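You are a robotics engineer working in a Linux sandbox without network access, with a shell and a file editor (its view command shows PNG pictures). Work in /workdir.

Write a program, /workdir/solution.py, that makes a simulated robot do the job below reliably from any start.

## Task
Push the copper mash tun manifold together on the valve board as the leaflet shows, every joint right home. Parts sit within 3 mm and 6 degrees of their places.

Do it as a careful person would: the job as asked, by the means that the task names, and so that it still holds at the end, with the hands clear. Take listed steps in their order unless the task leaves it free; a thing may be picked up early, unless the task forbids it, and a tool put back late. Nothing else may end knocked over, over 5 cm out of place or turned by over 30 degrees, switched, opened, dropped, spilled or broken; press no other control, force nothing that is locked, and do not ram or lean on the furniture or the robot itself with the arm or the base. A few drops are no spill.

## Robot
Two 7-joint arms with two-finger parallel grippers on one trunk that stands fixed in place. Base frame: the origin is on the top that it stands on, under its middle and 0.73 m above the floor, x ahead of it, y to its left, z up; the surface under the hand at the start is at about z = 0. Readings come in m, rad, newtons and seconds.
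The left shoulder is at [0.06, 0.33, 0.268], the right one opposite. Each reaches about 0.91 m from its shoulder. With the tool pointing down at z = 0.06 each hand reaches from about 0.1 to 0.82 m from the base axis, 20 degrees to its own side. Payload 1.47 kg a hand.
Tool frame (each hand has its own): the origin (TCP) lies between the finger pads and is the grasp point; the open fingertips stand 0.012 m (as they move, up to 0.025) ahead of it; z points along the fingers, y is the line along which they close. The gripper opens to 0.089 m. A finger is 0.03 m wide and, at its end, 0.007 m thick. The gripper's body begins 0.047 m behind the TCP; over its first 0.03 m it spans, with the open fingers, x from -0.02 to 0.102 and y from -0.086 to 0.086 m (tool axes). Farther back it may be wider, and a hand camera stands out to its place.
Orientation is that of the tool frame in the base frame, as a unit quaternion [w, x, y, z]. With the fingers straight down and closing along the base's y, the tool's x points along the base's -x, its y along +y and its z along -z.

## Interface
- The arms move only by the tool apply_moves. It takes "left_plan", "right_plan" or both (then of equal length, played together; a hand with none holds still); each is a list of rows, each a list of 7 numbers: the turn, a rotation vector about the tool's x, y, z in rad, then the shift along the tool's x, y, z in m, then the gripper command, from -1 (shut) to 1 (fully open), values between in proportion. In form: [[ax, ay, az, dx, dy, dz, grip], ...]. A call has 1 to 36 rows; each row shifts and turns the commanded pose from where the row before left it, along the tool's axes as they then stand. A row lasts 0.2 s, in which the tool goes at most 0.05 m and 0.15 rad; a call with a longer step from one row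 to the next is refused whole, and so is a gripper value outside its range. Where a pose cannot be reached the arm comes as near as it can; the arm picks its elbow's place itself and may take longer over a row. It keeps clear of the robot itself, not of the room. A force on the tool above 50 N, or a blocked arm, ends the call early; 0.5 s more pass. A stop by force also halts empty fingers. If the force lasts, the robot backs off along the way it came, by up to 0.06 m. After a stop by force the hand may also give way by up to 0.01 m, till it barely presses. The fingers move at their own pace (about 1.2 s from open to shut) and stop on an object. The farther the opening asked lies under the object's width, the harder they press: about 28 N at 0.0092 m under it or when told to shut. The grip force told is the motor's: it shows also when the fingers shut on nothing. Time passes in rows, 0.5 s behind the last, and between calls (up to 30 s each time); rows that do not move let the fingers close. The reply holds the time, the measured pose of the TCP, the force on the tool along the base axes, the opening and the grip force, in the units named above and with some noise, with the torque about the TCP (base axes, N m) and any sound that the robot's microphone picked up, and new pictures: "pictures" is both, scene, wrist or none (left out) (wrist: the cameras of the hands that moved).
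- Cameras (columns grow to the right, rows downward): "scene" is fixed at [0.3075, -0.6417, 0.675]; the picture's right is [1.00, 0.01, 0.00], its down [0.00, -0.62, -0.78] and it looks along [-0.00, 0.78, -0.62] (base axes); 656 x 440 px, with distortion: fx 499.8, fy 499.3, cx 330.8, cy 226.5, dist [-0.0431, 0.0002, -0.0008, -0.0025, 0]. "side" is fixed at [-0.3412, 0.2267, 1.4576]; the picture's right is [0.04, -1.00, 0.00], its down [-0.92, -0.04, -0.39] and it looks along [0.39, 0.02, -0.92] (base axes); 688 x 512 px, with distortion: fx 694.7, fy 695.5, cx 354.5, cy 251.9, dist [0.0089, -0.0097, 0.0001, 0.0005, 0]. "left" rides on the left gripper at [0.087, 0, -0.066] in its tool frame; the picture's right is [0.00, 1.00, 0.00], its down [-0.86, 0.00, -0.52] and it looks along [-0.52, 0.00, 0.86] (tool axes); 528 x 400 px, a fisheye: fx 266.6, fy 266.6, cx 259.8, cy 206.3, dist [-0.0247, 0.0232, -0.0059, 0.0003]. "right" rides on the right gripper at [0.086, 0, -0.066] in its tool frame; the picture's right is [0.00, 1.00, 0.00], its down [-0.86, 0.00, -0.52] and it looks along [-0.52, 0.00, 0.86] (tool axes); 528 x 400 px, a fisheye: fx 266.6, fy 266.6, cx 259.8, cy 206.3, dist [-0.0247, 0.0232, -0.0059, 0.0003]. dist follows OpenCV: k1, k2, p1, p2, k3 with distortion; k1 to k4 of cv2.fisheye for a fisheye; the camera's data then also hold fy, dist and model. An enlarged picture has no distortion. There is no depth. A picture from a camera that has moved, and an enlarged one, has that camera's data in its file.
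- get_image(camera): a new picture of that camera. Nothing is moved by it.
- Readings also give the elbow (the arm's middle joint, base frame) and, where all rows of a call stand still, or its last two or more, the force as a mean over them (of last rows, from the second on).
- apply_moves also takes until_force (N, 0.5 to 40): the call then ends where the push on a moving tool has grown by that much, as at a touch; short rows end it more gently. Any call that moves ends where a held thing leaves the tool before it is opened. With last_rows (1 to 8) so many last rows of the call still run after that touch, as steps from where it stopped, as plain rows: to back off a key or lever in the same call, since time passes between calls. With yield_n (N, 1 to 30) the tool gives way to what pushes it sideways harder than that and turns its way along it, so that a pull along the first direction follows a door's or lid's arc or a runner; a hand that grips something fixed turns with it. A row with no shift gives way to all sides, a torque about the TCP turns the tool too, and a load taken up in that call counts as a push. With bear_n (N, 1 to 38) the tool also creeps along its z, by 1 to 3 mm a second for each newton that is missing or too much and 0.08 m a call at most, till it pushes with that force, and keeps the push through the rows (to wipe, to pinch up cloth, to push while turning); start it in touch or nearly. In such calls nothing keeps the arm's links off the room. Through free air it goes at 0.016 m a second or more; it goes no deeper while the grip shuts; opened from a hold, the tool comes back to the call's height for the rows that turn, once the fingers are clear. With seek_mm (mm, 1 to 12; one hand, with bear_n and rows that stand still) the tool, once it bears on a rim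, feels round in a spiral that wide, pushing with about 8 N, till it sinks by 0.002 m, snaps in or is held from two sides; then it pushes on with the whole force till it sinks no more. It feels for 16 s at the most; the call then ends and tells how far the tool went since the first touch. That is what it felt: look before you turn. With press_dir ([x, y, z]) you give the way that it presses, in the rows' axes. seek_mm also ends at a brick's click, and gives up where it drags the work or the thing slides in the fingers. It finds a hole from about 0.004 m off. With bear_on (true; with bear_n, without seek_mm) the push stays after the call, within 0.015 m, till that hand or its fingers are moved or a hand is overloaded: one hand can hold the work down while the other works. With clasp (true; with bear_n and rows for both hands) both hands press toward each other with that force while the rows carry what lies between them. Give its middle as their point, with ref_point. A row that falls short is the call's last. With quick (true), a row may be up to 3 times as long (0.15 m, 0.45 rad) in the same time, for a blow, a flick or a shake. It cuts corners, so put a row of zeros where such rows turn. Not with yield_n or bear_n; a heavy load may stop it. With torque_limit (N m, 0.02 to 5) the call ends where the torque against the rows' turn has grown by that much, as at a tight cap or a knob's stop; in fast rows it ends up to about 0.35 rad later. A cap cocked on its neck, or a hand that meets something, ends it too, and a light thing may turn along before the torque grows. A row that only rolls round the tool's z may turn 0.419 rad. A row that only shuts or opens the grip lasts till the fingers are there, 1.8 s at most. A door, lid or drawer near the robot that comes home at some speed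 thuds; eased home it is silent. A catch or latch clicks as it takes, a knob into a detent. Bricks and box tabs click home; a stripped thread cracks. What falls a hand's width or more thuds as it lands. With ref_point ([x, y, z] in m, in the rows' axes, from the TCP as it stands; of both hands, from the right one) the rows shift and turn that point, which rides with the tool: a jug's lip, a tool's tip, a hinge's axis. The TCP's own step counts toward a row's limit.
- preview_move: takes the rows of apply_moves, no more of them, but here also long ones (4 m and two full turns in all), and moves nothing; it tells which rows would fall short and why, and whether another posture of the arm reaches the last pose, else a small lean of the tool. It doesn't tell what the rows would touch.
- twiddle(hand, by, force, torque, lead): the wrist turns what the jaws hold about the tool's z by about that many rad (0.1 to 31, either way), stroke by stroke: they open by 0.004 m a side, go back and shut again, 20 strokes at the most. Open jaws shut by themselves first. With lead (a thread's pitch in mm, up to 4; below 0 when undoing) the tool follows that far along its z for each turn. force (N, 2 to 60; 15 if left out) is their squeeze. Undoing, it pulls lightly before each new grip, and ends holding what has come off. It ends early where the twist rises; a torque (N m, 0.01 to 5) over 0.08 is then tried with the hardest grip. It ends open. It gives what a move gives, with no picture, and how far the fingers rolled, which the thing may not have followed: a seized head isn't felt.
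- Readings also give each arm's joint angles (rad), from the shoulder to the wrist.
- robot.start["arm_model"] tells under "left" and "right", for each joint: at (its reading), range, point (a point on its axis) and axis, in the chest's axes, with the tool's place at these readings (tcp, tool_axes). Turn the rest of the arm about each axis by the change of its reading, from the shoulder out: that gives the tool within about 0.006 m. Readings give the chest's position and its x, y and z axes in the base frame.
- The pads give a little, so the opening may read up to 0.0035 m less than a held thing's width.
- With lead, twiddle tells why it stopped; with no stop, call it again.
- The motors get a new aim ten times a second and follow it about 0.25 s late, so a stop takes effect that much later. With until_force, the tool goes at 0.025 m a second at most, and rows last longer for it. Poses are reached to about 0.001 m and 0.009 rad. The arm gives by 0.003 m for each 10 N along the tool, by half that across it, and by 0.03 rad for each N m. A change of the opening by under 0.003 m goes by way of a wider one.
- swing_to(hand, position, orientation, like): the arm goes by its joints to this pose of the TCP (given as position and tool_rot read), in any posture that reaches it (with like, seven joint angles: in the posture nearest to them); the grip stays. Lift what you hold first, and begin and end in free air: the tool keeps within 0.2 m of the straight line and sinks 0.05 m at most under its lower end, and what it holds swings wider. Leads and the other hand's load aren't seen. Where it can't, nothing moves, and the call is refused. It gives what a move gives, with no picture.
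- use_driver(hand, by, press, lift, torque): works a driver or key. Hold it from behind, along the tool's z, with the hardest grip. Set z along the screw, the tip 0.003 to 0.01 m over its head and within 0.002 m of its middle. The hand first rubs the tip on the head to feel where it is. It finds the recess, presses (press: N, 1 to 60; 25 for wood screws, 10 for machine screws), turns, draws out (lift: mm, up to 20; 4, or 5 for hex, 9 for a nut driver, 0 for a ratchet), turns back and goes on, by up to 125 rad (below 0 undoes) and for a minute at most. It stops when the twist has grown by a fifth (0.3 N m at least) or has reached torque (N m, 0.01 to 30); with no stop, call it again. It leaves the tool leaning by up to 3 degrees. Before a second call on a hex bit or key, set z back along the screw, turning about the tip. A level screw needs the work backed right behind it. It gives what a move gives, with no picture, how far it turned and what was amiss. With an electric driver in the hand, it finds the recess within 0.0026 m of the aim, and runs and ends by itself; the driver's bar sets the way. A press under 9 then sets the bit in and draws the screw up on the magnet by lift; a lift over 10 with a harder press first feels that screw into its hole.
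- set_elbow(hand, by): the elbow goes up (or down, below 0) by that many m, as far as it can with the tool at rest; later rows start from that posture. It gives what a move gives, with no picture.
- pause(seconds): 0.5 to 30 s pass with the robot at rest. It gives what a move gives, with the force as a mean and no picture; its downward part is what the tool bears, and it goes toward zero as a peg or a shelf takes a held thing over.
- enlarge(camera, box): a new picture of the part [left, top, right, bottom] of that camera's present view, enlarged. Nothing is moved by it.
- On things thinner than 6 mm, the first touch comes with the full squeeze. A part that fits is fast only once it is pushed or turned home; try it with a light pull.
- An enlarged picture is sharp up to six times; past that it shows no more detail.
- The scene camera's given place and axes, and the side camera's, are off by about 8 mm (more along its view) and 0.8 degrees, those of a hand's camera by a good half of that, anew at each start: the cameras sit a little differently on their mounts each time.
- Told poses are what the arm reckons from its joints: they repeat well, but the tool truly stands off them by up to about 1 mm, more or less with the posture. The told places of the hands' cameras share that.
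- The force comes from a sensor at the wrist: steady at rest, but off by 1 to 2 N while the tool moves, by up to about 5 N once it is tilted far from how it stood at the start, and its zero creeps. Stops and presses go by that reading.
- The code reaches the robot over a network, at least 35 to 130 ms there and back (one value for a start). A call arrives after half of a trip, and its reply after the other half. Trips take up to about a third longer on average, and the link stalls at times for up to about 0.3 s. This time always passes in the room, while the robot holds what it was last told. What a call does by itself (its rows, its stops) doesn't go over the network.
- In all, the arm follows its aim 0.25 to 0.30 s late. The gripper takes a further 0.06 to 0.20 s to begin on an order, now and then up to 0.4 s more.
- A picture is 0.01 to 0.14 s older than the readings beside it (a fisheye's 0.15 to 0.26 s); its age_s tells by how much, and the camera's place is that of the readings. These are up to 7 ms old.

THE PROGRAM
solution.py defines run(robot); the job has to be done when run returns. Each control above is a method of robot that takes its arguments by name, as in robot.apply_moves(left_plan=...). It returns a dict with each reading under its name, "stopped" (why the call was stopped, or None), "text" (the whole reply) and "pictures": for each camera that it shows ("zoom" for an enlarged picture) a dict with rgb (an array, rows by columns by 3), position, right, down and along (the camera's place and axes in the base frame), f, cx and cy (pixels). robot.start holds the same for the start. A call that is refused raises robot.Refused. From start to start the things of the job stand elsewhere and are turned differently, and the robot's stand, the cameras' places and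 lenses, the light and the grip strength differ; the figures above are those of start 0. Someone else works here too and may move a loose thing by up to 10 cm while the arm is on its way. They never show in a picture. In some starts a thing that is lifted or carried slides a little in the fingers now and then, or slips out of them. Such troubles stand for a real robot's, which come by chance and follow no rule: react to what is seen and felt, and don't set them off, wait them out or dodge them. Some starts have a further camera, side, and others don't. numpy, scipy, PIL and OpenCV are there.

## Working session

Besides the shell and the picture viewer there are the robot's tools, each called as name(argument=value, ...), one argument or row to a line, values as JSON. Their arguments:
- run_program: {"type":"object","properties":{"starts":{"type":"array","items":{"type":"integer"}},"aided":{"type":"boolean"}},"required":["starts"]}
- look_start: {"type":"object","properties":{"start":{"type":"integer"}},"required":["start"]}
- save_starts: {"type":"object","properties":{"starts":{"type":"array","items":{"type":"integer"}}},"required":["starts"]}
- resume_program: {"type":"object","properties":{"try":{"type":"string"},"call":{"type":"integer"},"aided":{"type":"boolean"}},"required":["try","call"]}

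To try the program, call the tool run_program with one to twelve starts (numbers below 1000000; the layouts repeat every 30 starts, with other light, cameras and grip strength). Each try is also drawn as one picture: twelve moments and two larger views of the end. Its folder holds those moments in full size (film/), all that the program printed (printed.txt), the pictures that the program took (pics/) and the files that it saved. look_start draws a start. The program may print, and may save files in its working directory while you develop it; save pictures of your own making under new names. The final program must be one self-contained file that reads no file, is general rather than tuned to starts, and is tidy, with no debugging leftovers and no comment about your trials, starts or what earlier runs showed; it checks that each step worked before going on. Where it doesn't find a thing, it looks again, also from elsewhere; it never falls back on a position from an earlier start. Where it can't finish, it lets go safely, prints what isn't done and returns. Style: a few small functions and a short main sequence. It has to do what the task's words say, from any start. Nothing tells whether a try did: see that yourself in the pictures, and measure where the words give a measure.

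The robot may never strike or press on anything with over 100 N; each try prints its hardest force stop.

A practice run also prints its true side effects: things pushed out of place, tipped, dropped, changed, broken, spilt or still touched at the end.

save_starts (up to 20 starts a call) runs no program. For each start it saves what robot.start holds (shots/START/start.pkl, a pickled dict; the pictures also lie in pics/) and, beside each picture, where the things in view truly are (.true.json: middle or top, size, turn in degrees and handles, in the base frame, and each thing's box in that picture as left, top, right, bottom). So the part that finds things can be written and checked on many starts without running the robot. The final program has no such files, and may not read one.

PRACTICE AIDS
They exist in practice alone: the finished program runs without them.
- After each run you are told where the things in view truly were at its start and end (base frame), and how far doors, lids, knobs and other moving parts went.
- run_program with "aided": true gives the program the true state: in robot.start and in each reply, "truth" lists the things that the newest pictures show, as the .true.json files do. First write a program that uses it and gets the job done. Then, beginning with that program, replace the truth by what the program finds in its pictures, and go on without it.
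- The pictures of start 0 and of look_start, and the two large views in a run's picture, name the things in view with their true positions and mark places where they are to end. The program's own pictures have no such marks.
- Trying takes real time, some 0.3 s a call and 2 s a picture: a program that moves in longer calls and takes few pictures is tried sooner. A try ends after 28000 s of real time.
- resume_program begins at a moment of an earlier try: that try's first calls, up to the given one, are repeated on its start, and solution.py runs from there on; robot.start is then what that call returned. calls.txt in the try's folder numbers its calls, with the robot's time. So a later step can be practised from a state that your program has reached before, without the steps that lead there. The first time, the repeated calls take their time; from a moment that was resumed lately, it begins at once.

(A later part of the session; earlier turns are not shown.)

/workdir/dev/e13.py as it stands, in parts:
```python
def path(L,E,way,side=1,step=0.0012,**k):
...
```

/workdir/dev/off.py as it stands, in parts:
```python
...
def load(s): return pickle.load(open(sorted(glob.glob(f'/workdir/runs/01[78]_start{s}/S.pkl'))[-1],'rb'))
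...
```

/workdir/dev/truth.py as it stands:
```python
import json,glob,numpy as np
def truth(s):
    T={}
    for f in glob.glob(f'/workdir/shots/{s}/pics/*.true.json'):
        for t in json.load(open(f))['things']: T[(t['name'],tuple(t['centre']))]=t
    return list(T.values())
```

run_program(
  starts=[20,21,22,23,24,25,26,27,28,29],
)

```text
start 20: the program ran to its end; ended at 3196 s after 2135 calls; force stops 1, the hardest at 50 N; side effects: none; picture: runs/038_start20/film.png
truly, at the start (base frame, m): valve board middle [0.346, -0.055, 0.028], turned -90.0 degrees; drilled pipe middle [0.226, 0.231, 0.02], turned 79.0 degrees; stop end middle [0.194, 0.287, 0.014], turned -1.0 degrees; drilled pipe middle [0.55, 0.354, 0.011], turned 22.0 degrees; stop end middle [0.279, 0.295, 0.023], turned -173.0 degrees; drilled pipe middle [0.307, 0.48, 0.011], turned -139.0 degrees; stop end middle [0.475, 0.482, 0.014], turned -71.0 degrees; drilled pipe middle [0.388, 0.201, 0.02], turned -90.0 degrees; stop end middle [0.151, 0.14, 0.014], turned 155.0 degrees; copper tee middle [0.326, -0.336, 0.023], turned 77.0 degrees; short pipe middle [0.401, -0.274, 0.011], turned 0.0 degrees; copper tee middle [0.361, -0.483, 0.023], turned -43.0 degrees; short pipe middle [0.145, -0.091, 0.011], turned -100.0 degrees; copper tee middle [0.608, -0.372, 0.014], turned -57.0 degrees; short pipe middle [0.506, -0.41, 0.011], turned -120.0 degrees; copper elbow middle [0.244, -0.493, 0.023], turned 36.0 degrees
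truly, at the end (base frame, m): valve board middle [0.346, -0.055, 0.028], turned -90.0 degrees; drilled pipe middle [0.336, -0.074, 0.03], turned -91.0 degrees; stop end middle [0.189, 0.286, 0.014], turned 14.0 degrees; drilled pipe middle [0.269, 0.051, 0.028], turned -88.0 degrees; stop end middle [0.256, 0.313, 0.023], turned -159.0 degrees; drilled pipe middle [0.273, 0.116, 0.028], turned 90.0 degrees; stop end middle [0.475, 0.482, 0.014], turned -71.0 degrees; drilled pipe middle [0.337, 0.001, 0.03], turned -90.0 degrees; stop end middle [0.151, 0.14, 0.014], turned 155.0 degrees; copper tee middle [0.417, 0.0, 0.031], turned -90.0 degrees; short pipe middle [0.426, -0.037, 0.03], turned -90.0 degrees; copper tee middle [0.418, -0.075, 0.031], turned -90.0 degrees; short pipe middle [0.426, -0.112, 0.03], turned -91.0 degrees; copper tee middle [0.417, -0.149, 0.031], turned -91.0 degrees; short pipe middle [0.424, -0.187, 0.03], turned 89.0 degrees; copper elbow middle [0.415, -0.216, 0.031], turned -92.0 degrees
With 0 parts fitted: the tee has slipped.
With 2 parts fitted: the right arm met something.
With 5 parts fitted: the short pipe does not lie as it seemed to.
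With 9 parts fitted: the board is no longer where it was.
With 9 parts fitted: the hand met something on its way down.
With 9 parts fitted: the hand met something on its way down.
With 9 parts fitted: the hand met something on its way down.
With 9 parts fitted: the hand met something on its way down.
With 9 parts fitted: the joint is not where it should be.
With 9 parts fitted: a fitted tee is not where it should be.
With 9 parts fitted: the board is no longer where it was.
With 9 parts fitted: the joint is not where it should be.
With 9 parts fitted: the joint is not where it should be.
With 9 parts fitted: the drilled pipe has slipped.
With 9 parts fitted: the joint is not where it should be.
With 9 parts fitted: the joint is not where it should be.
With 9 parts fitted: the joint is not where it should be.
With 9 parts fitted: the joint is not where it should be.
With 9 parts fitted: the joint is not where it should be.
With 9 parts fitted: the joint is not where it should be.
With 9 parts fitted: a fitted tee is not where it should be.
With 9 parts fitted: the board is no longer where it was.
With 9 parts fitted: the board is no longer where it was.
With 9 parts fitted: the joint is not where it should be.
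Not done: the next part could not be fitted. Still to be fitted: ['drilled pipe', 'drilled pipe', 'stop end', 'stop end', 'stop end', 'stop end'].

start 21: the program ran to its end; ended at 2182 s after 1547 calls; force stops 0; side effects: none; picture: runs/038_start21/film.png
truly, at the start (base frame, m): valve board middle [0.271, 0.053, 0.028], turned 83.0 degrees; drilled pipe middle [0.388, 0.457, 0.02], turned -90.0 degrees; stop end middle [0.284, 0.473, 0.023], turned 60.0 degrees; drilled pipe middle [0.15, 0.495, 0.011], turned -148.0 degrees; stop end middle [0.544, 0.512, 0.014], turned 96.0 degrees; drilled pipe middle [0.388, 0.353, 0.02], turned -90.0 degrees; stop end middle [0.321, 0.409, 0.023], turned 42.0 degrees; drilled pipe middle [0.388, 0.301, 0.02], turned -90.0 degrees; stop end middle [0.481, 0.217, 0.014], turned -171.0 degrees; copper tee middle [0.087, -0.22, 0.014], turned 31.0 degrees; short pipe middle [0.515, -0.303, 0.011], turned 51.0 degrees; copper tee middle [0.334, -0.359, 0.023], turned -43.0 degrees; short pipe middle [0.595, -0.241, 0.011], turned 93.0 degrees; copper tee middle [0.44, -0.26, 0.023], turned 153.0 degrees; short pipe middle [0.419, -0.407, 0.011], turned -155.0 degrees; copper elbow middle [0.317, -0.245, 0.023], turned -88.0 degrees
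truly, at the end (base frame, m): valve board middle [0.271, 0.053, 0.028], turned 83.0 degrees; drilled pipe middle [0.292, 0.146, 0.03], turned 83.0 degrees; stop end middle [0.36, 0.138, 0.031], turned 83.0 degrees; drilled pipe middle [0.301, 0.22, 0.03], turned -96.0 degrees; stop end middle [0.369, 0.213, 0.031], turned 83.0 degrees; drilled pipe middle [0.283, 0.071, 0.03], turned 83.0 degrees; stop end middle [0.352, 0.063, 0.031], turned 84.0 degrees; drilled pipe middle [0.274, -0.003, 0.03], turned 84.0 degrees; stop end middle [0.342, -0.01, 0.031], turned 84.0 degrees; copper tee middle [0.203, 0.08, 0.031], turned 83.0 degrees; short pipe middle [0.19, 0.044, 0.03], turned 83.0 degrees; copper tee middle [0.211, 0.155, 0.031], turned 83.0 degrees; short pipe middle [0.198, 0.119, 0.03], turned 84.0 degrees; copper tee middle [0.194, 0.006, 0.031], turned 83.0 degrees; short pipe middle [0.207, 0.193, 0.03], turned 81.0 degrees; copper elbow middle [0.22, 0.221, 0.031], turned 83.0 degrees
With 0 parts fitted: the left arm would meet the robot itself.
With 3 parts fitted: the short pipe catches on the rim.
With 4 parts fitted: the tee catches on the rim.
With 5 parts fitted: a finger landed on something.
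The stop end is not where it was seen.
The manifold is together, with every part measured at its place.

start 22: the program ran to its end; ended at 1888 s after 1351 calls; force stops 0; side effects: none; picture: runs/038_start22/film.png
truly, at the start (base frame, m): valve board middle [0.346, -0.155, 0.028], turned -90.0 degrees; drilled pipe middle [0.146, 0.191, 0.011], turned 179.0 degrees; stop end middle [0.327, 0.338, 0.014], turned 89.0 degrees; drilled pipe middle [0.395, 0.198, 0.02], turned -87.0 degrees; stop end middle [0.253, 0.323, 0.014], turned -27.0 degrees; drilled pipe middle [0.44, 0.123, 0.02], turned 92.0 degrees; stop end middle [0.407, 0.33, 0.014], turned -118.0 degrees; drilled pipe middle [0.101, 0.046, 0.011], turned 173.0 degrees; stop end middle [0.166, -0.065, 0.014], turned 135.0 degrees; copper tee middle [0.157, -0.498, 0.014], turned -143.0 degrees; short pipe middle [0.346, -0.609, 0.011], turned -178.0 degrees; copper tee middle [0.401, -0.462, 0.023], turned 70.0 degrees; short pipe middle [0.265, -0.581, 0.02], turned -2.0 degrees; copper tee middle [0.563, -0.642, 0.014], turned 81.0 degrees; short pipe middle [0.156, -0.245, 0.011], turned 102.0 degrees; copper elbow middle [0.504, -0.489, 0.014], turned -36.0 degrees
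truly, at the end (base frame, m): valve board middle [0.346, -0.155, 0.028], turned -90.0 degrees; drilled pipe middle [0.336, -0.325, 0.03], turned -90.0 degrees; stop end middle [0.268, -0.251, 0.031], turned -90.0 degrees; drilled pipe middle [0.337, -0.25, 0.03], turned -90.0 degrees; stop end middle [0.267, -0.176, 0.031], turned -90.0 degrees; drilled pipe middle [0.337, -0.1, 0.03], turned -90.0 degrees; stop end middle [0.267, -0.325, 0.031], turned -90.0 degrees; drilled pipe middle [0.336, -0.175, 0.03], turned 91.0 degrees; stop end middle [0.267, -0.1, 0.031], turned -90.0 degrees; copper tee middle [0.417, -0.175, 0.031], turned -90.0 degrees; short pipe middle [0.426, -0.287, 0.03], turned -92.0 degrees; copper tee middle [0.418, -0.1, 0.031], turned -89.0 degrees; short pipe middle [0.426, -0.212, 0.03], turned -89.0 degrees; copper tee middle [0.417, -0.25, 0.031], turned -90.0 degrees; short pipe middle [0.426, -0.137, 0.03], turned -91.0 degrees; copper elbow middle [0.417, -0.316, 0.031], turned -90.0 degrees
The manifold is together, with every part measured at its place.

start 23: the program ran to its end; ended at 1796 s after 1380 calls; force stops 0; side effects: none; picture: runs/038_start23/film.png
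truly, at the start (base frame, m): valve board middle [0.346, 0.245, 0.028], turned -90.0 degrees; drilled pipe middle [0.386, 0.656, 0.02], turned -88.0 degrees; stop end middle [0.245, 0.772, 0.014], turned 68.0 degrees; drilled pipe middle [0.388, 0.604, 0.02], turned -88.0 degrees; stop end middle [0.167, 0.483, 0.014], turned -19.0 degrees; drilled pipe middle [0.389, 0.552, 0.02], turned -88.0 degrees; stop end middle [0.166, 0.244, 0.014], turned 116.0 degrees; drilled pipe middle [0.101, 0.548, 0.011], turned -7.0 degrees; stop end middle [0.424, 0.768, 0.014], turned -136.0 degrees; copper tee middle [0.18, 0.074, 0.014], turned 79.0 degrees; short pipe middle [0.184, 0.155, 0.011], turned -25.0 degrees; copper tee middle [0.286, -0.199, 0.02], turned -79.0 degrees; short pipe middle [0.434, -0.207, 0.015], turned 83.0 degrees; copper tee middle [0.397, -0.043, 0.023], turned -127.0 degrees; short pipe middle [0.536, -0.103, 0.011], turned -128.0 degrees; copper elbow middle [0.102, 0.009, 0.014], turned -61.0 degrees
truly, at the end (base frame, m): valve board middle [0.346, 0.245, 0.028], turned -90.0 degrees; drilled pipe middle [0.336, 0.075, 0.03], turned -90.0 degrees; stop end middle [0.268, 0.15, 0.031], turned -90.0 degrees; drilled pipe middle [0.337, 0.225, 0.03], turned -90.0 degrees; stop end middle [0.267, 0.226, 0.031], turned -90.0 degrees; drilled pipe middle [0.336, 0.3, 0.03], turned -90.0 degrees; stop end middle [0.268, 0.3, 0.031], turned -90.0 degrees; drilled pipe middle [0.337, 0.151, 0.03], turned -90.0 degrees; stop end middle [0.268, 0.075, 0.031], turned -90.0 degrees; copper tee middle [0.417, 0.3, 0.031], turned -90.0 degrees; short pipe middle [0.426, 0.262, 0.03], turned -90.0 degrees; copper tee middle [0.417, 0.15, 0.031],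 turned -90.0 degrees; short pipe middle [0.426, 0.113, 0.03], turned 88.0 degrees; copper tee middle [0.418, 0.225, 0.031], turned -90.0 degrees; short pipe middle [0.427, 0.188, 0.03], turned -91.0 degrees; copper elbow middle [0.416, 0.084, 0.031], turned -90.0 degrees
With 0 parts fitted: the tee has slipped.
With 13 parts fitted: the stop end has slid in the fingers.
The manifold is together, with every part measured at its place.

start 24: the program ran to its end; ended at 1708 s after 1262 calls; force stops 0; side effects: none; picture: runs/038_start24/film.png
truly, at the start (base frame, m): valve board middle [0.346, 0.245, 0.028], turned -90.0 degrees; drilled pipe middle [0.501, 0.754, 0.011], turned -67.0 degrees; stop end middle [0.196, 0.704, 0.014], turned 27.0 degrees; drilled pipe middle [0.388, 0.605, 0.02], turned -90.0 degrees; stop end middle [0.348, 0.745, 0.014], turned 15.0 degrees; drilled pipe middle [0.388, 0.553, 0.02], turned -90.0 degrees; stop end middle [0.18, 0.431, 0.014], turned -96.0 degrees; drilled pipe middle [0.388, 0.501, 0.02], turned -90.0 degrees; stop end middle [0.119, 0.536, 0.014], turned 76.0 degrees; copper tee middle [0.358, -0.164, 0.023], turned 142.0 degrees; short pipe middle [0.343, -0.091, 0.02], turned 32.0 degrees; copper tee middle [0.15, 0.028, 0.014], turned -171.0 degrees; short pipe middle [0.265, -0.018, 0.02], turned -72.0 degrees; copper tee middle [0.588, -0.096, 0.014], turned 6.0 degrees; short pipe middle [0.159, -0.107, 0.011], turned 109.0 degrees; copper elbow middle [0.463, -0.078, 0.023], turned -51.0 degrees
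truly, at the end (base frame, m): valve board middle [0.346, 0.245, 0.028], turned -90.0 degrees; drilled pipe middle [0.337, 0.076, 0.03], turned 90.0 degrees; stop end middle [0.267, 0.151, 0.031], turned -90.0 degrees; drilled pipe middle [0.337, 0.151, 0.03], turned 90.0 degrees; stop end middle [0.267, 0.075, 0.031], turned -90.0 degrees; drilled pipe middle [0.336, 0.226, 0.03], turned -90.0 degrees; stop end middle [0.267, 0.301, 0.031], turned -90.0 degrees; drilled pipe middle [0.337, 0.3, 0.03], turned -90.0 degrees; stop end middle [0.268, 0.225, 0.031], turned -90.0 degrees; copper tee middle [0.417, 0.15, 0.031], turned -90.0 degrees; short pipe middle [0.426, 0.188, 0.03], turned 92.0 degrees; copper tee middle [0.417, 0.3, 0.031], turned -90.0 degrees; short pipe middle [0.425, 0.263, 0.03], turned -90.0 degrees; copper tee middle [0.416, 0.226, 0.031], turned -90.0 degrees; short pipe middle [0.426, 0.113, 0.03], turned -90.0 degrees; copper elbow middle [0.417, 0.085, 0.031], turned -90.0 degrees
The manifold is together, with every part measured at its place.

start 25: the program ran to its end; ended at 1731 s after 1266 calls; force stops 0; side effects: none; picture: runs/038_start25/film.png
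truly, at the start (base frame, m): valve board middle [0.346, 0.054, 0.028], turned -93.0 degrees; drilled pipe middle [0.404, 0.534, 0.011], turned 92.0 degrees; stop end middle [0.124, 0.149, 0.014], turned 127.0 degrees; drilled pipe middle [0.398, 0.415, 0.02], turned -89.0 degrees; stop end middle [0.283, 0.309, 0.023], turned -89.0 degrees; drilled pipe middle [0.215, 0.501, 0.011], turned 118.0 degrees; stop end middle [0.193, 0.309, 0.014], turned 100.0 degrees; drilled pipe middle [0.399, 0.311, 0.02], turned -89.0 degrees; stop end middle [0.419, 0.472, 0.023], turned -106.0 degrees; copper tee middle [0.339, -0.27, 0.023], turned -59.0 degrees; short pipe middle [0.173, 0.03, 0.011], turned -106.0 degrees; copper tee middle [0.554, -0.335, 0.014], turned 49.0 degrees; short pipe middle [0.322, -0.349, 0.02], turned -92.0 degrees; copper tee middle [0.434, -0.258, 0.023], turned 38.0 degrees; short pipe middle [0.197, -0.388, 0.011], turned 0.0 degrees; copper elbow middle [0.195, -0.218, 0.014], turned -84.0 degrees
truly, at the end (base frame, m): valve board middle [0.346, 0.054, 0.028], turned -93.0 degrees; drilled pipe middle [0.332, -0.041, 0.03], turned 87.0 degrees; stop end middle [0.269, 0.112, 0.031], turned -93.0 degrees; drilled pipe middle [0.336, 0.034, 0.03], turned -93.0 degrees; stop end middle [0.265, 0.037, 0.031], turned -93.0 degrees; drilled pipe middle [0.329, -0.116, 0.03], turned 88.0 degrees; stop end middle [0.263, -0.038, 0.031], turned -93.0 degrees; drilled pipe middle [0.339, 0.108, 0.03], turned 87.0 degrees; stop end middle [0.259, -0.113, 0.031], turned -93.0 degrees; copper tee middle [0.416, 0.029, 0.031], turned -93.0 degrees; short pipe middle [0.426, 0.066, 0.03], turned 87.0 degrees; copper tee middle [0.413, -0.045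, 0.031], turned -92.0 degrees; short pipe middle [0.423, -0.008, 0.03], turned -92.0 degrees; copper tee middle [0.419, 0.104, 0.031], turned -93.0 degrees; short pipe middle [0.42, -0.083, 0.03], turned -93.0 degrees; copper elbow middle [0.41, -0.111, 0.031], turned -93.0 degrees
With 6 parts fitted: the elbow does not lie as it seemed to.
With 9 parts fitted: a finger landed on something.
The manifold is together, with every part measured at its place.

start 26: the program ran to its end; ended at 2117 s after 1486 calls; force stops 0; side effects: none; picture: runs/038_start26/film.png
truly, at the start (base frame, m): valve board middle [0.296, 0.095, 0.028], turned -90.0 degrees; drilled pipe middle [0.338, 0.507, 0.02], turned -90.0 degrees; stop end middle [0.188, 0.308, 0.014], turned -21.0 degrees; drilled pipe middle [0.179, 0.433, 0.02], turned -174.0 degrees; stop end middle [0.103, 0.118, 0.014], turned -168.0 degrees; drilled pipe middle [0.289, 0.615, 0.011], turned -144.0 degrees; drilled pipe middle [0.338, 0.351, 0.02], turned -90.0 degrees; stop end middle [0.421, 0.449, 0.023], turned -45.0 degrees; copper tee middle [0.109, -0.155, 0.014], turned -138.0 degrees; short pipe middle [0.454, -0.217, 0.011], turned 97.0 degrees; copper tee middle [0.404, -0.295, 0.023], turned 151.0 degrees; short pipe middle [0.141, 0.03, 0.011], turned 101.0 degrees; copper tee middle [0.305, -0.195, 0.023], turned 69.0 degrees; short pipe middle [0.223, -0.327, 0.02], turned 129.0 degrees; copper elbow middle [0.231, -0.117, 0.018], turned 4.0 degrees; leaflet middle [0.587, 0.148, 0.133], turned -94.0 degrees
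truly, at the end (base frame, m): valve board middle [0.296, 0.095, 0.028], turned -90.0 degrees; drilled pipe middle [0.286, 0.076, 0.03], turned 90.0 degrees; stop end middle [0.217, -0.075, 0.031], turned -180.0 degrees; drilled pipe middle [0.285, -0.074, 0.03], turned -90.0 degrees; stop end middle [0.217, 0.15, 0.031], turned -91.0 degrees; drilled pipe middle [0.285, 0.001, 0.03], turned 90.0 degrees; stop end middle [0.215, 0.0, 0.031], turned -91.0 degrees; drilled pipe middle [0.286, 0.15, 0.03], turned -90.0 degrees; stop end middle [0.216, 0.075, 0.031], turned -90.0 degrees; copper tee middle [0.367, 0.075, 0.031], turned -91.0 degrees; short pipe middle [0.375, 0.038, 0.03], turned 90.0 degrees; copper tee middle [0.367, 0.0, 0.031], turned -90.0 degrees; short pipe middle [0.376, 0.113, 0.03], turned 90.0 degrees; copper tee middle [0.367, 0.15, 0.031], turned -90.0 degrees; short pipe middle [0.376, -0.037, 0.03], turned 90.0 degrees; copper elbow middle [0.367, -0.065, 0.031], turned -91.0 degrees
With 8 parts fitted: the drilled pipe does not lie as it seemed to.
With 9 parts fitted: the drilled pipe does not lie as it seemed to.
With 12 parts fitted: the right arm would meet the robot itself.
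With 13 parts fitted: the right arm would meet the robot itself.
With 13 parts fitted: the right arm would meet the robot itself.
With 14 parts fitted: the right arm would meet the robot itself.
With 14 parts fitted: the right hand cannot get there.
The manifold is together, with every part measured at its place.

start 27: the program ran to its end; ended at 1976 s after 1549 calls; force stops 0; side effects: none; picture: runs/038_start27/film.png
truly, at the start (base frame, m): valve board middle [0.348, -0.158, 0.028], turned -88.0 degrees; drilled pipe middle [0.405, 0.249, 0.02], turned -94.0 degrees; stop end middle [0.245, 0.254, 0.023], turned -57.0 degrees; drilled pipe middle [0.401, 0.197, 0.02], turned -94.0 degrees; stop end middle [0.059, 0.221, 0.014], turned 126.0 degrees; drilled pipe middle [0.286, 0.361, 0.011], turned -102.0 degrees; stop end middle [0.132, 0.075, 0.014], turned -25.0 degrees; drilled pipe middle [0.394, 0.093, 0.02], turned -94.0 degrees; stop end middle [0.185, 0.103, 0.014], turned -71.0 degrees; copper tee middle [0.362, -0.439, 0.023], turned 9.0 degrees; short pipe middle [0.173, -0.116, 0.011], turned 147.0 degrees; copper tee middle [0.61, -0.461, 0.014], turned -21.0 degrees; short pipe middle [0.349, -0.592, 0.02], turned -155.0 degrees; copper tee middle [0.435, -0.467, 0.023], turned -90.0 degrees; short pipe middle [0.501, -0.538, 0.011], turned -102.0 degrees; copper elbow middle [0.422, -0.608, 0.023], turned -26.0 degrees
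truly, at the end (base frame, m): valve board middle [0.348, -0.158, 0.028], turned -88.0 degrees; drilled pipe middle [0.341, -0.254, 0.03], turned 91.0 degrees; stop end middle [0.272, -0.255, 0.031], turned -89.0 degrees; drilled pipe middle [0.34, -0.179, 0.03], turned 92.0 degrees; stop end middle [0.275, -0.331, 0.031], turned -89.0 degrees; drilled pipe middle [0.343, -0.329, 0.03], turned 92.0 degrees; stop end middle [0.27, -0.18, 0.031], turned -88.0 degrees; drilled pipe middle [0.337, -0.104, 0.03], turned -88.0 degrees; stop end middle [0.268, -0.106, 0.031], turned -88.0 degrees; copper tee middle [0.418, -0.102, 0.031], turned -88.0 degrees; short pipe middle [0.428, -0.139, 0.03], turned -88.0 degrees; copper tee middle [0.422, -0.251, 0.031], turned -88.0 degrees; short pipe middle [0.432, -0.288, 0.03], turned 90.0 degrees; copper tee middle [0.42, -0.177, 0.031], turned -89.0 degrees; short pipe middle [0.43, -0.214, 0.03], turned -89.0 degrees; copper elbow middle [0.423, -0.318, 0.031], turned -88.0 degrees
With 6 parts fitted: the elbow has slid in the fingers.
With 6 parts fitted: the elbow catches on the rim.
With 14 parts fitted: the right hand cannot get there.
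The manifold is together, with every part measured at its place.

start 28: the program ran to its end; ended at 2399 s after 1785 calls; force stops 0; side effects: none; picture: runs/038_start28/film.png
truly, at the start (base frame, m): valve board middle [0.349, -0.016, 0.028], turned -91.0 degrees; drilled pipe middle [0.228, 0.376, 0.02], turned -88.0 degrees; stop end middle [0.166, 0.421, 0.014], turned -109.0 degrees; drilled pipe middle [0.389, 0.321, 0.02], turned -91.0 degrees; stop end middle [0.568, 0.373, 0.014], turned -97.0 degrees; drilled pipe middle [0.288, 0.523, 0.011], turned 100.0 degrees; stop end middle [0.192, 0.135, 0.014], turned 136.0 degrees; drilled pipe middle [0.381, 0.244, 0.02], turned -90.0 degrees; stop end middle [0.507, 0.348, 0.014], turned -120.0 degrees; copper tee middle [0.254, -0.443, 0.021], turned -156.0 degrees; short pipe middle [0.223, -0.316, 0.02], turned -134.0 degrees; copper tee middle [0.445, -0.331, 0.023], turned 82.0 degrees; short pipe middle [0.422, -0.46, 0.011], turned 92.0 degrees; copper tee middle [0.595, -0.403, 0.014], turned 0.0 degrees; short pipe middle [0.133, -0.152, 0.011], turned 145.0 degrees; copper elbow middle [0.481, -0.406, 0.02], turned 175.0 degrees
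truly, at the end (base frame, m): valve board middle [0.349, -0.015, 0.028], turned -91.0 degrees; drilled pipe middle [0.338, -0.109, 0.03], turned 90.0 degrees; stop end middle [0.269, -0.109, 0.031], turned -91.0 degrees; drilled pipe middle [0.339, -0.034, 0.03], turned -91.0 degrees; stop end middle [0.269, -0.184, 0.031], turned -90.0 degrees; drilled pipe middle [0.337, -0.184, 0.03], turned 89.0 degrees; stop end middle [0.271, 0.041, 0.031], turned -91.0 degrees; drilled pipe middle [0.34, 0.04, 0.03], turned 89.0 degrees; stop end middle [0.27, -0.034, 0.031], turned -90.0 degrees; copper tee middle [0.418, -0.11, 0.031], turned -91.0 degrees; short pipe middle [0.429, 0.002, 0.03], turned 90.0 degrees; copper tee middle [0.42, 0.039, 0.031], turned -90.0 degrees; short pipe middle [0.428, -0.073, 0.03], turned 88.0 degrees; copper tee middle [0.42, -0.035, 0.031], turned -91.0 degrees; short pipe middle [0.427, -0.148, 0.03], turned 91.0 degrees; copper elbow middle [0.418, -0.176, 0.031], turned -91.0 degrees
With 1 parts fitted: the left hand cannot get there.
With 2 parts fitted: the tee does not lie as it seemed to.
With 3 parts fitted: the left hand cannot get there.
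With 5 parts fitted: the left hand cannot get there.
With 5 parts fitted: the left hand cannot get there.
With 7 parts fitted: the drilled pipe catches on the rim.
The manifold is together, with every part measured at its place.

start 29: the program ran to its end; ended at 1785 s after 1307 calls; force stops 0; side effects: none; picture: runs/038_start29/film.png
truly, at the start (base frame, m): valve board middle [0.336, -0.246, 0.028], turned -89.0 degrees; drilled pipe middle [0.064, 0.137, 0.011], turned -61.0 degrees; stop end middle [0.2, 0.046, 0.014], turned -60.0 degrees; drilled pipe middle [0.388, 0.105, 0.02], turned -90.0 degrees; stop end middle [0.376, 0.236, 0.014], turned 156.0 degrees; drilled pipe middle [0.388, 0.053, 0.02], turned -90.0 degrees; stop end middle [0.514, 0.063, 0.014], turned -50.0 degrees; drilled pipe middle [0.117, -0.104, 0.011], turned -3.0 degrees; stop end middle [0.49, -0.093, 0.014], turned 10.0 degrees; copper tee middle [0.324, -0.561, 0.023], turned 125.0 degrees; short pipe middle [0.498, -0.571, 0.011], turned 127.0 degrees; copper tee middle [0.351, -0.673, 0.023], turned 32.0 degrees; short pipe middle [0.238, -0.492, 0.02], turned -28.0 degrees; copper tee middle [0.596, -0.597, 0.014], turned -102.0 degrees; short pipe middle [0.195, -0.727, 0.011], turned 150.0 degrees; copper elbow middle [0.417, -0.508, 0.023], turned 172.0 degrees
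truly, at the end (base frame, m): valve board middle [0.336, -0.245, 0.028], turned -89.0 degrees; drilled pipe middle [0.329, -0.416, 0.03], turned -89.0 degrees; stop end middle [0.256, -0.192, 0.031], turned -89.0 degrees; drilled pipe middle [0.328, -0.34, 0.03], turned -89.0 degrees; stop end middle [0.259, -0.417, 0.031], turned -89.0 degrees; drilled pipe middle [0.326, -0.266, 0.03], turned -89.0 degrees; stop end middle [0.257, -0.341, 0.031], turned -89.0 degrees; drilled pipe middle [0.326, -0.191, 0.03], turned 91.0 degrees; stop end middle [0.258, -0.267, 0.031], turned -89.0 degrees; copper tee middle [0.407, -0.189, 0.031], turned -90.0 degrees; short pipe middle [0.416, -0.301, 0.03], turned 91.0 degrees; copper tee middle [0.408, -0.339, 0.031], turned -89.0 degrees; short pipe middle [0.415, -0.226, 0.03], turned 90.0 degrees; copper tee middle [0.407, -0.264, 0.031], turned -89.0 degrees; short pipe middle [0.418, -0.377, 0.03], turned 92.0 degrees; copper elbow middle [0.409, -0.406, 0.031], turned -91.0 degrees
With 7 parts fitted: the drilled pipe catches on the rim.
The manifold is together, with every part measured at its place.
```

```bash
cd /workdir && ls runs/038_start20 && ls runs/038_start20/pics | wc -l && head -5 runs/038_start20/calls.txt && cat dev/pic.py && cat dev/mont.py && cat dev/off.py && cat dev/ckb.py
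```

```text
calls.txt
film
film.png
pics
printed.txt
solution.py
1056
1 3.5 s swing_to
2 5.7 s swing_to
3 6.8 s pause
4 6.9 s get_image
5 9.5 s swing_to
# usage: pic.py rundir call... -> picture files taken by those calls
import sys,glob,os
d=sys.argv[1]; L=[l.split() for l in open(d+'/calls.txt')]
shots=[int(l[0]) for l in L if l[-1] in('enlarge','get_image')]
files=sorted((f for f in glob.glob(d+'/pics/*.png') if int(os.path.basename(f).split('_')[0])>0),key=lambda f:int(os.path.basename(f).split('_')[0]))
assert len(shots)==len(files),(len(shots),len(files))
print(*[files[min(range(len(shots)),key=lambda i:abs(shots[i]-int(c)))] for c in sys.argv[2:]])
import sys,cv2,numpy as np,glob
# usage: mont.py out cols size files...
out=sys.argv[1]; cols=int(sys.argv[2]); S=int(sys.argv[3]); fs=sys.argv[4:]
ims=[]
for f in fs:
    i=cv2.imread(f); k=S/max(i.shape[:2]); i=cv2.resize(i,None,fx=k,fy=k,interpolation=cv2.INTER_AREA if k<1 else cv2.INTER_CUBIC)
    ims.append((f,i))
H=max(i.shape[0] for f,i in ims); W=max(i.shape[1] for f,i in ims)
rows=(len(ims)+cols-1)//cols
M=np.zeros((rows*H,cols*W,3),np.uint8)
for n,(f,i) in enumerate(ims):
    y,x=n//cols*H,n%cols*W; M[y:y+i.shape[0],x:x+i.shape[1]]=i
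    cv2.putText(M,f.split('/')[-1][:-4],(x+3,y+14),0,0.45,(0,255,255),1)
cv2.imwrite(out,M)
import glob,pickle,sys,os,time
for f in sorted(glob.glob('/workdir/src/[0-9]*.py')): exec(compile(open(f).read(),f,'exec'))
np.set_printoptions(precision=4,suppress=True,linewidth=170)
def load(s): return pickle.load(open(sorted(glob.glob(f'/workdir/runs/01[78]_start{s}/S.pkl'))[-1],'rb'))
sys.path.insert(0,'/workdir/dev')
from truth import truth
def view(d,m): 
    T=d['now'] if 'now' in d else pose(d['p'],d['R'])
    return View(d['pic'],m,[placed(T,s) for s in hand_solids(d['gap'])])
def boardT(s):
    b=[t for t in truth(s) if t['name']=='valve board'][0]; y=np.radians(b['yaw']+180); T=flat(*b['centre'][:2],BOARD_TOP,y)
    return T@flat(0.0546,-0.0796)
def calib(s,S,h,tags=('first','cal','survey')):
    m=np.zeros(6); V=[view(d,m) for d in S if d['hand']==h and d['tag'] in tags]
    b=Thing('board',boardT(s)); q=refine(b,V,PLANAR,reaches=(12,10,8,6,4,3,2,2,1.5,1.5),mount=m)
    return m,b,V,q
import json
def pic(f):
    d=json.load(open(f+'.json')); d['rgb']=cv2.imread(f+'.png')[...,::-1].copy(); return d
def draw(v,things,k=1,others=()):
    im=cv2.resize(v.rgb[...,::-1].copy(),None,fx=k,fy=k,interpolation=cv2.INTER_CUBIC)
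    for t in things:
        p,n=v.outline(t.solids(),[],0.005 if t.kind=='board' else 0.0007)
        for x,y in (v.pixels(p)+0.5)*k-0.5: cv2.circle(im,(int(x*16),int(y*16)),12,(0,255,0),-1,cv2.LINE_AA,4)
    return im
def sheet_of(ims,cols,size,out='/tmp/m.png'):
    cells=[]
    for im in ims:
        k=size/max(im.shape[:2]); im=cv2.resize(im,None,fx=k,fy=k,interpolation=cv2.INTER_AREA); c=np.zeros((size,size,3),np.uint8); c[:im.shape[0],:im.shape[1]]=im[:size,:size]; cells.append(c)
    while len(cells)%cols: cells.append(np.zeros_like(cells[0]))
    cv2.imwrite(out,np.vstack([np.hstack(cells[i:i+cols]) for i in range(0,len(cells),cols)]))
exec(open('/workdir/dev/off.py').read())
def bench_ck(f):
    ck=pickle.load(open(f,'rb'))
    class R: start=ck['start']
    b=Bench(R)
    for a in b.both: a.__dict__.update(ck['arms'][a.name])
    b.arms=[a for n in ck['order'] for a in b.both if a.name==n]
    b.board,b.leaflet=Thing(*ck['board']),Thing(*ck['leaflet']); b.mill=ck.get('mill') and Thing(*ck['mill']); b.loose=[Thing(*t) for t in ck['loose']]; b.fitted={n:Thing(*t) for n,t in ck['fitted'].items()}
    return b
```

View /workdir/runs/038_start20/film.png

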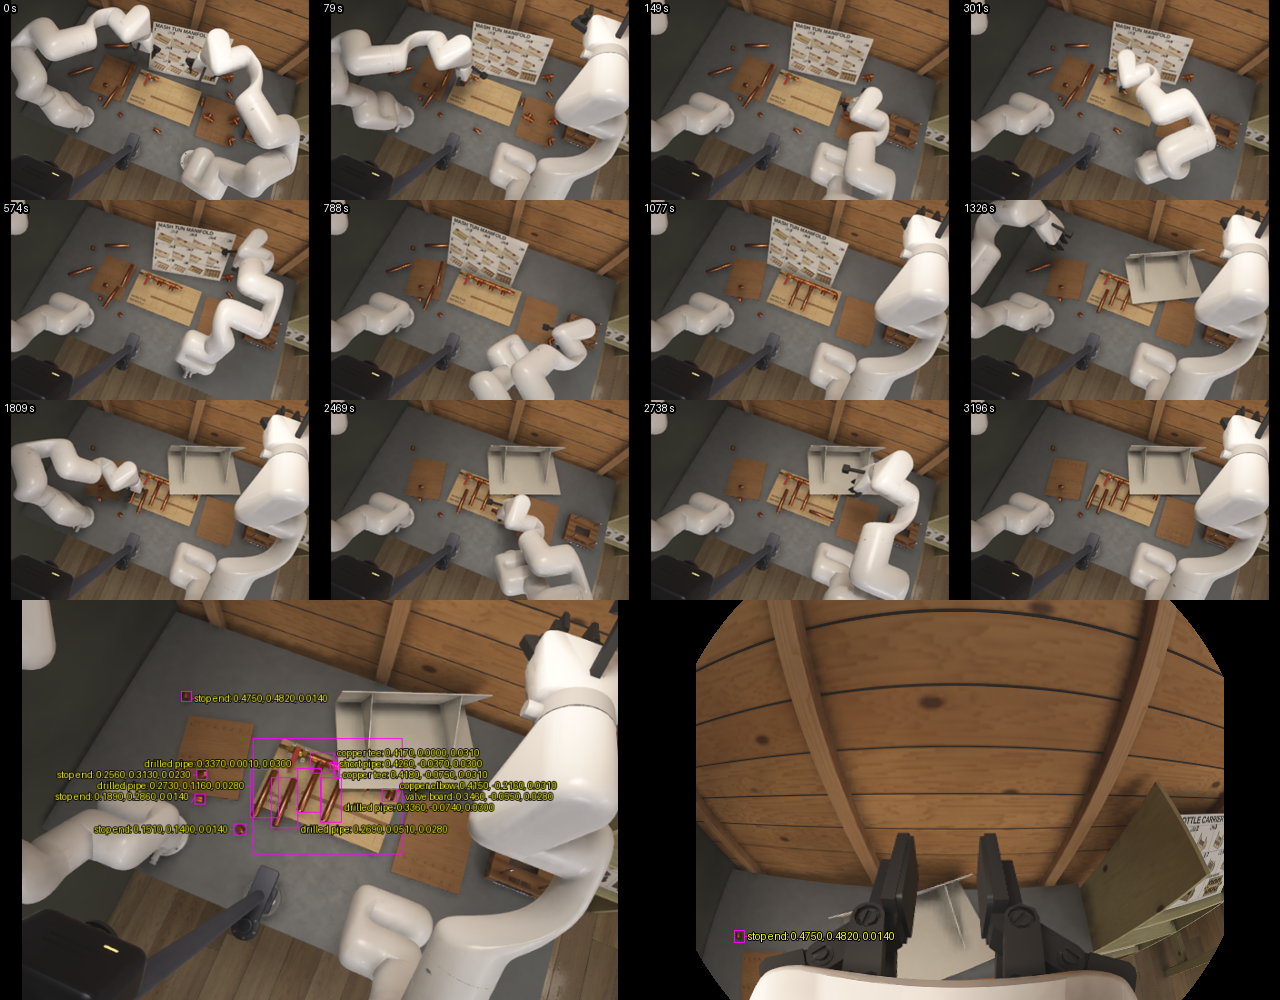

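```bash
cd /workdir && awk '$2>=1040 && $2<=1340' runs/038_start20/calls.txt | awk '{printf "%s:%s:%s ", $1,$2,substr($4,1,5)}'; echo; ls runs/038_start20/film; python3 - <<'E'
import glob,json,os,numpy as np
d='runs/038_start20'
L=[l.split() for l in open(d+'/calls.txt')]
shots=[(int(l[0]),float(l[1])) for l in L if l[-1] in('enlarge','get_image')]
files=sorted((f for f in glob.glob(d+'/pics/*.png') if int(os.path.basename(f).split('_')[0])>0),key=lambda f:int(os.path.basename(f).split('_')[0]))
for (c,t),f in zip(shots,files):
    if 1040<t<1400:
        j=json.load(open(f+'.json')) if os.path.exists(f+'.json') else json.load(open(f[:-4]+'.json'))
        print(c,t,os.path.basename(f),np.round(j['position'],3),np.round(j['along'],2))
E
```

```text
737:1040.7:apply 738:1041.9:apply 739:1043.3:apply 740:1043.4:previ 741:1044.3:apply 742:1046.1:apply 743:1047.6:apply 744:1048.4:apply 745:1049.5:pause 746:1049.6:enlar 747:1051.4:apply 748:1052.6:apply 749:1058.8:apply 750:1061.7:apply 751:1062.5:apply 752:1063.3:apply 753:1064.5:apply 754:1065.9:apply 755:1068.4:swing 756:1069.5:pause 757:1069.6:get_i 758:1069.7:enlar 759:1071.6:swing 760:1072.7:pause 761:1072.8:get_i 762:1073.0:enlar 763:1076.9:swing 764:1078.9:swing 765:1080.0:pause 766:1080.1:enlar 767:1081.1:apply 768:1082.2:pause 769:1082.3:enlar 770:1087.7:swing 771:1087.8:previ 772:1091.4:apply 773:1092.5:pause 774:1092.6:enlar 775:1093.9:apply 776:1095.1:apply 777:1097.1:apply 778:1098.6:apply 779:1099.8:apply 780:1101.2:apply 781:1101.4:previ 782:1102.4:apply 783:1106.2:apply 784:1108.0:apply 785:1109.8:apply 786:1111.0:apply 787:1112.3:apply 788:1115.8:swing 789:1118.0:swing 790:1119.1:pause 791:1119.1:enlar 792:1120.2:apply 793:1121.3:pause 794:1121.4:enlar 795:1125.1:swing 796:1126.2:pause 797:1126.3:get_i 798:1128.3:swing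 799:1131.0:swing 800:1132.1:pause 801:1132.2:get_i 802:1134.8:swing 803:1137.4:swing 804:1138.5:pause 805:1138.5:get_i 806:1143.3:swing 807:1146.3:swing 808:1147.4:pause 809:1147.5:get_i 810:1150.5:swing 811:1153.5:swing 812:1154.6:pause 813:1154.7:get_i 814:1159.6:swing 815:1161.8:swing 816:1162.9:pause 817:1163.0:get_i 818:1165.3:swing 819:1167.6:swing 820:1168.7:pause 821:1168.8:get_i 822:1173.4:swing 823:1174.5:pause 824:1174.6:enlar 825:1175.7:apply 826:1176.7:pause 827:1176.8:enlar 828:1182.1:swing 829:1183.2:pause 830:1183.3:get_i 831:1183.5:previ 832:1184.5:apply 833:1185.6:pause 834:1185.7:enlar 835:1186.9:apply 836:1188.2:apply 837:1190.2:apply 838:1191.4:apply 839:1192.6:apply 840:1194.1:apply 841:1194.4:previ 842:1195.2:apply 843:1203.0:apply 844:1204.9:apply 845:1206.5:apply 846:1207.8:apply 847:1208.0:previ 848:1208.8:apply 849:1216.7:apply 850:1218.6:apply 851:1220.4:apply 852:1222.6:apply 853:1223.6:apply 854:1224.8:apply 855:1227.9:swing 856:1230.5:swing 857:1231.6:pause 858:1231.7:get_i 859:1234.3:swing 860:1236.9:swing 861:1238.1:pause 862:1238.2:get_i 863:1242.8:swing 864:1245.8:swing 865:1246.9:pause 866:1247.0:get_i 867:1250.0:swing 868:1253.0:swing 869:1254.1:pause 870:1254.2:get_i 871:1259.0:swing 872:1261.3:swing 873:1262.4:pause 874:1262.5:get_i 875:1264.8:swing 876:1267.1:swing 877:1268.2:pause 878:1268.3:get_i 879:1269.8:swing 880:1270.9:pause 881:1271.0:get_i 882:1272.9:swing 883:1274.0:pause 884:1274.1:get_i 885:1274.3:enlar 886:1276.3:swing 887:1277.4:pause 888:1277.5:get_i 889:1277.7:enlar 890:1279.7:swing 891:1280.8:pause 892:1280.9:get_i 893:1284.0:swing 894:1285.0:pause 895:1285.2:enlar 896:1286.2:apply 897:1287.3:pause 898:1287.4:enlar 899:1292.5:swing 900:1293.6:pause 901:1293.7:get_i 902:1293.8:previ 903:1294.9:apply 904:1295.9:pause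 905:1296.0:enlar 906:1297.3:apply 907:1298.6:apply 908:1300.7:apply 909:1301.9:apply 910:1303.1:apply 911:1304.5:apply 912:1304.7:previ 913:1305.5:apply 914:1307.7:apply 915:1309.5:apply 916:1310.7:apply 917:1310.8:previ 918:1311.6:apply 919:1314.0:apply 920:1315.8:apply 921:1317.7:apply 922:1318.7:apply 923:1319.9:apply 924:1323.0:swing 925:1325.7:swing 926:1326.7:pause 927:1326.8:get_i 928:1329.6:swing 929:1333.0:swing 930:1334.1:pause 931:1334.2:get_i 932:1339.0:swing 
00_0s.png
01_79s.png
02_149s.png
03_301s.png
04_574s.png
05_788s.png
06_1077s.png
07_1326s.png
08_1809s.png
09_2469s.png
10_2738s.png
11_3196s.png
746 1049.6 801_zoom.png [ 0.42  -0.074  0.127] [-0.52 -0.   -0.86]
757 1069.6 812_right.png [ 0.426 -0.172  0.222] [-0.    0.52 -0.86]
758 1069.7 813_zoom.png [ 0.426 -0.172  0.222] [-0.    0.52 -0.86]
761 1072.8 816_right.png [ 0.308 -0.159  0.222] [-0.    0.52 -0.86]
762 1073.0 817_zoom.png [ 0.308 -0.159  0.222] [-0.    0.52 -0.86]
766 1080.1 822_zoom.png [0.628 0.356 0.223] [-0.52  0.   -0.86]
769 1082.3 825_zoom.png [0.628 0.297 0.224] [-0.52  0.   -0.86]
774 1092.6 830_zoom.png [0.583 0.274 0.146] [-0.2   0.48 -0.86]
791 1119.1 847_zoom.png [0.358 0.048 0.221] [-0.52 -0.   -0.85]
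794 1121.4 850_zoom.png [ 0.357 -0.012  0.222] [-0.51  0.   -0.86]
797 1126.3 853_right.png [0.388 0.05  0.222] [-0.52 -0.01 -0.86]
801 1132.2 857_left.png [0.361 0.199 0.45 ] [ 0.    0.27 -0.96]
805 1138.5 862_right.png [ 0.36 -0.2   0.45] [-0.   -0.27 -0.96]
809 1147.5 866_left.png [0.301 0.3   0.45 ] [ 0.    0.27 -0.96]
813 1154.7 870_right.png [ 0.301 -0.301  0.45 ] [-0.   -0.27 -0.96]
817 1163.0 874_left.png [0.381 0.1   0.45 ] [-0.    0.27 -0.96]
821 1168.8 878_right.png [ 0.38  -0.099  0.45 ] [ 0.   -0.27 -0.96]
824 1174.6 881_zoom.png [0.314 0.123 0.222] [-0.26 -0.45 -0.86]
827 1176.8 884_zoom.png [0.366 0.093 0.222] [-0.26 -0.45 -0.86]
830 1183.3 887_right.png [0.156 0.047 0.222] [ 0.52  0.   -0.86]
834 1185.7 891_zoom.png [0.156 0.047 0.162] [ 0.52  0.01 -0.86]
858 1231.7 916_left.png [0.36 0.2  0.45] [-0.    0.27 -0.96]
862 1238.2 920_right.png [ 0.36  -0.199  0.45 ] [ 0.   -0.27 -0.96]
866 1247.0 924_left.png [0.301 0.3   0.45 ] [ 0.    0.27 -0.96]
870 1254.2 928_right.png [ 0.3  -0.3   0.45] [ 0.   -0.27 -0.96]
874 1262.5 933_left.png [0.381 0.1   0.45 ] [-0.    0.27 -0.96]
878 1268.3 937_right.png [ 0.38 -0.1   0.45] [ 0.   -0.27 -0.96]
881 1271.0 940_right.png [ 0.33  -0.147  0.4  ] [ 0.   -0.27 -0.96]
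884 1274.1 943_right.png [0.426 0.076 0.222] [-0.   -0.52 -0.86]
885 1274.3 944_zoom.png [0.426 0.076 0.222] [-0.   -0.52 -0.86]
888 1277.5 947_right.png [0.383 0.063 0.222] [ 0.26 -0.45 -0.85]
889 1277.7 948_zoom.png [0.383 0.063 0.222] [ 0.26 -0.45 -0.85]
892 1280.9 951_right.png [0.352 0.032 0.221] [ 0.45 -0.26 -0.85]
895 1285.2 954_zoom.png [0.314 0.124 0.222] [-0.26 -0.45 -0.86]
898 1287.4 957_zoom.png [0.367 0.095 0.221] [-0.26 -0.45 -0.85]
901 1293.7 960_right.png [0.339 0.05  0.241] [-0.29 -0.   -0.96]
905 1296.0 964_zoom.png [0.352 0.05  0.184] [-0.29 -0.   -0.96]
927 1326.8 987_left.png [0.361 0.2   0.45 ] [-0.    0.27 -0.96]
931 1334.2 991_right.png [ 0.36 -0.2   0.45] [-0.   -0.27 -0.96]
935 1343.2 995_left.png [0.301 0.3   0.45 ] [ 0.    0.27 -0.96]
939 1350.3 999_right.png [ 0.3  -0.3   0.45] [-0.   -0.27 -0.96]
943 1359.0 1003_left.png [0.38 0.1  0.45] [ 0.    0.27 -0.96]
947 1364.8 1007_right.png [ 0.38  -0.1    0.451] [ 0.   -0.27 -0.96]
950 1367.5 1010_right.png [ 0.33  -0.149  0.401] [ 0.   -0.27 -0.96]
953 1370.9 1013_right.png [ 0.34  -0.011  0.221] [ 0.52  0.   -0.86]
956 1378.9 1016_zoom.png [ 0.272 -0.037  0.222] [-0.    0.52 -0.86]
959 1381.3 1019_zoom.png [ 0.212 -0.037  0.222] [ 0.    0.52 -0.86]
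962 1386.5 1022_right.png [0.282 0.049 0.255] [-0.05  0.   -1.  ]
966 1388.9 1026_zoom.png [0.312 0.05  0.199] [-0.04 -0.   -1.  ]
```

```bash
cd /workdir && P=runs/038_start20/pics; python3 dev/mont.py /tmp/m.png 3 520 runs/038_start20/film/06_1077s.png $P/816_right.png $P/822_zoom.png $P/830_zoom.png $P/847_zoom.png $P/853_right.png $P/857_left.png $P/862_right.png runs/038_start20/film/00_0s.png
```

```text
(no output)
```

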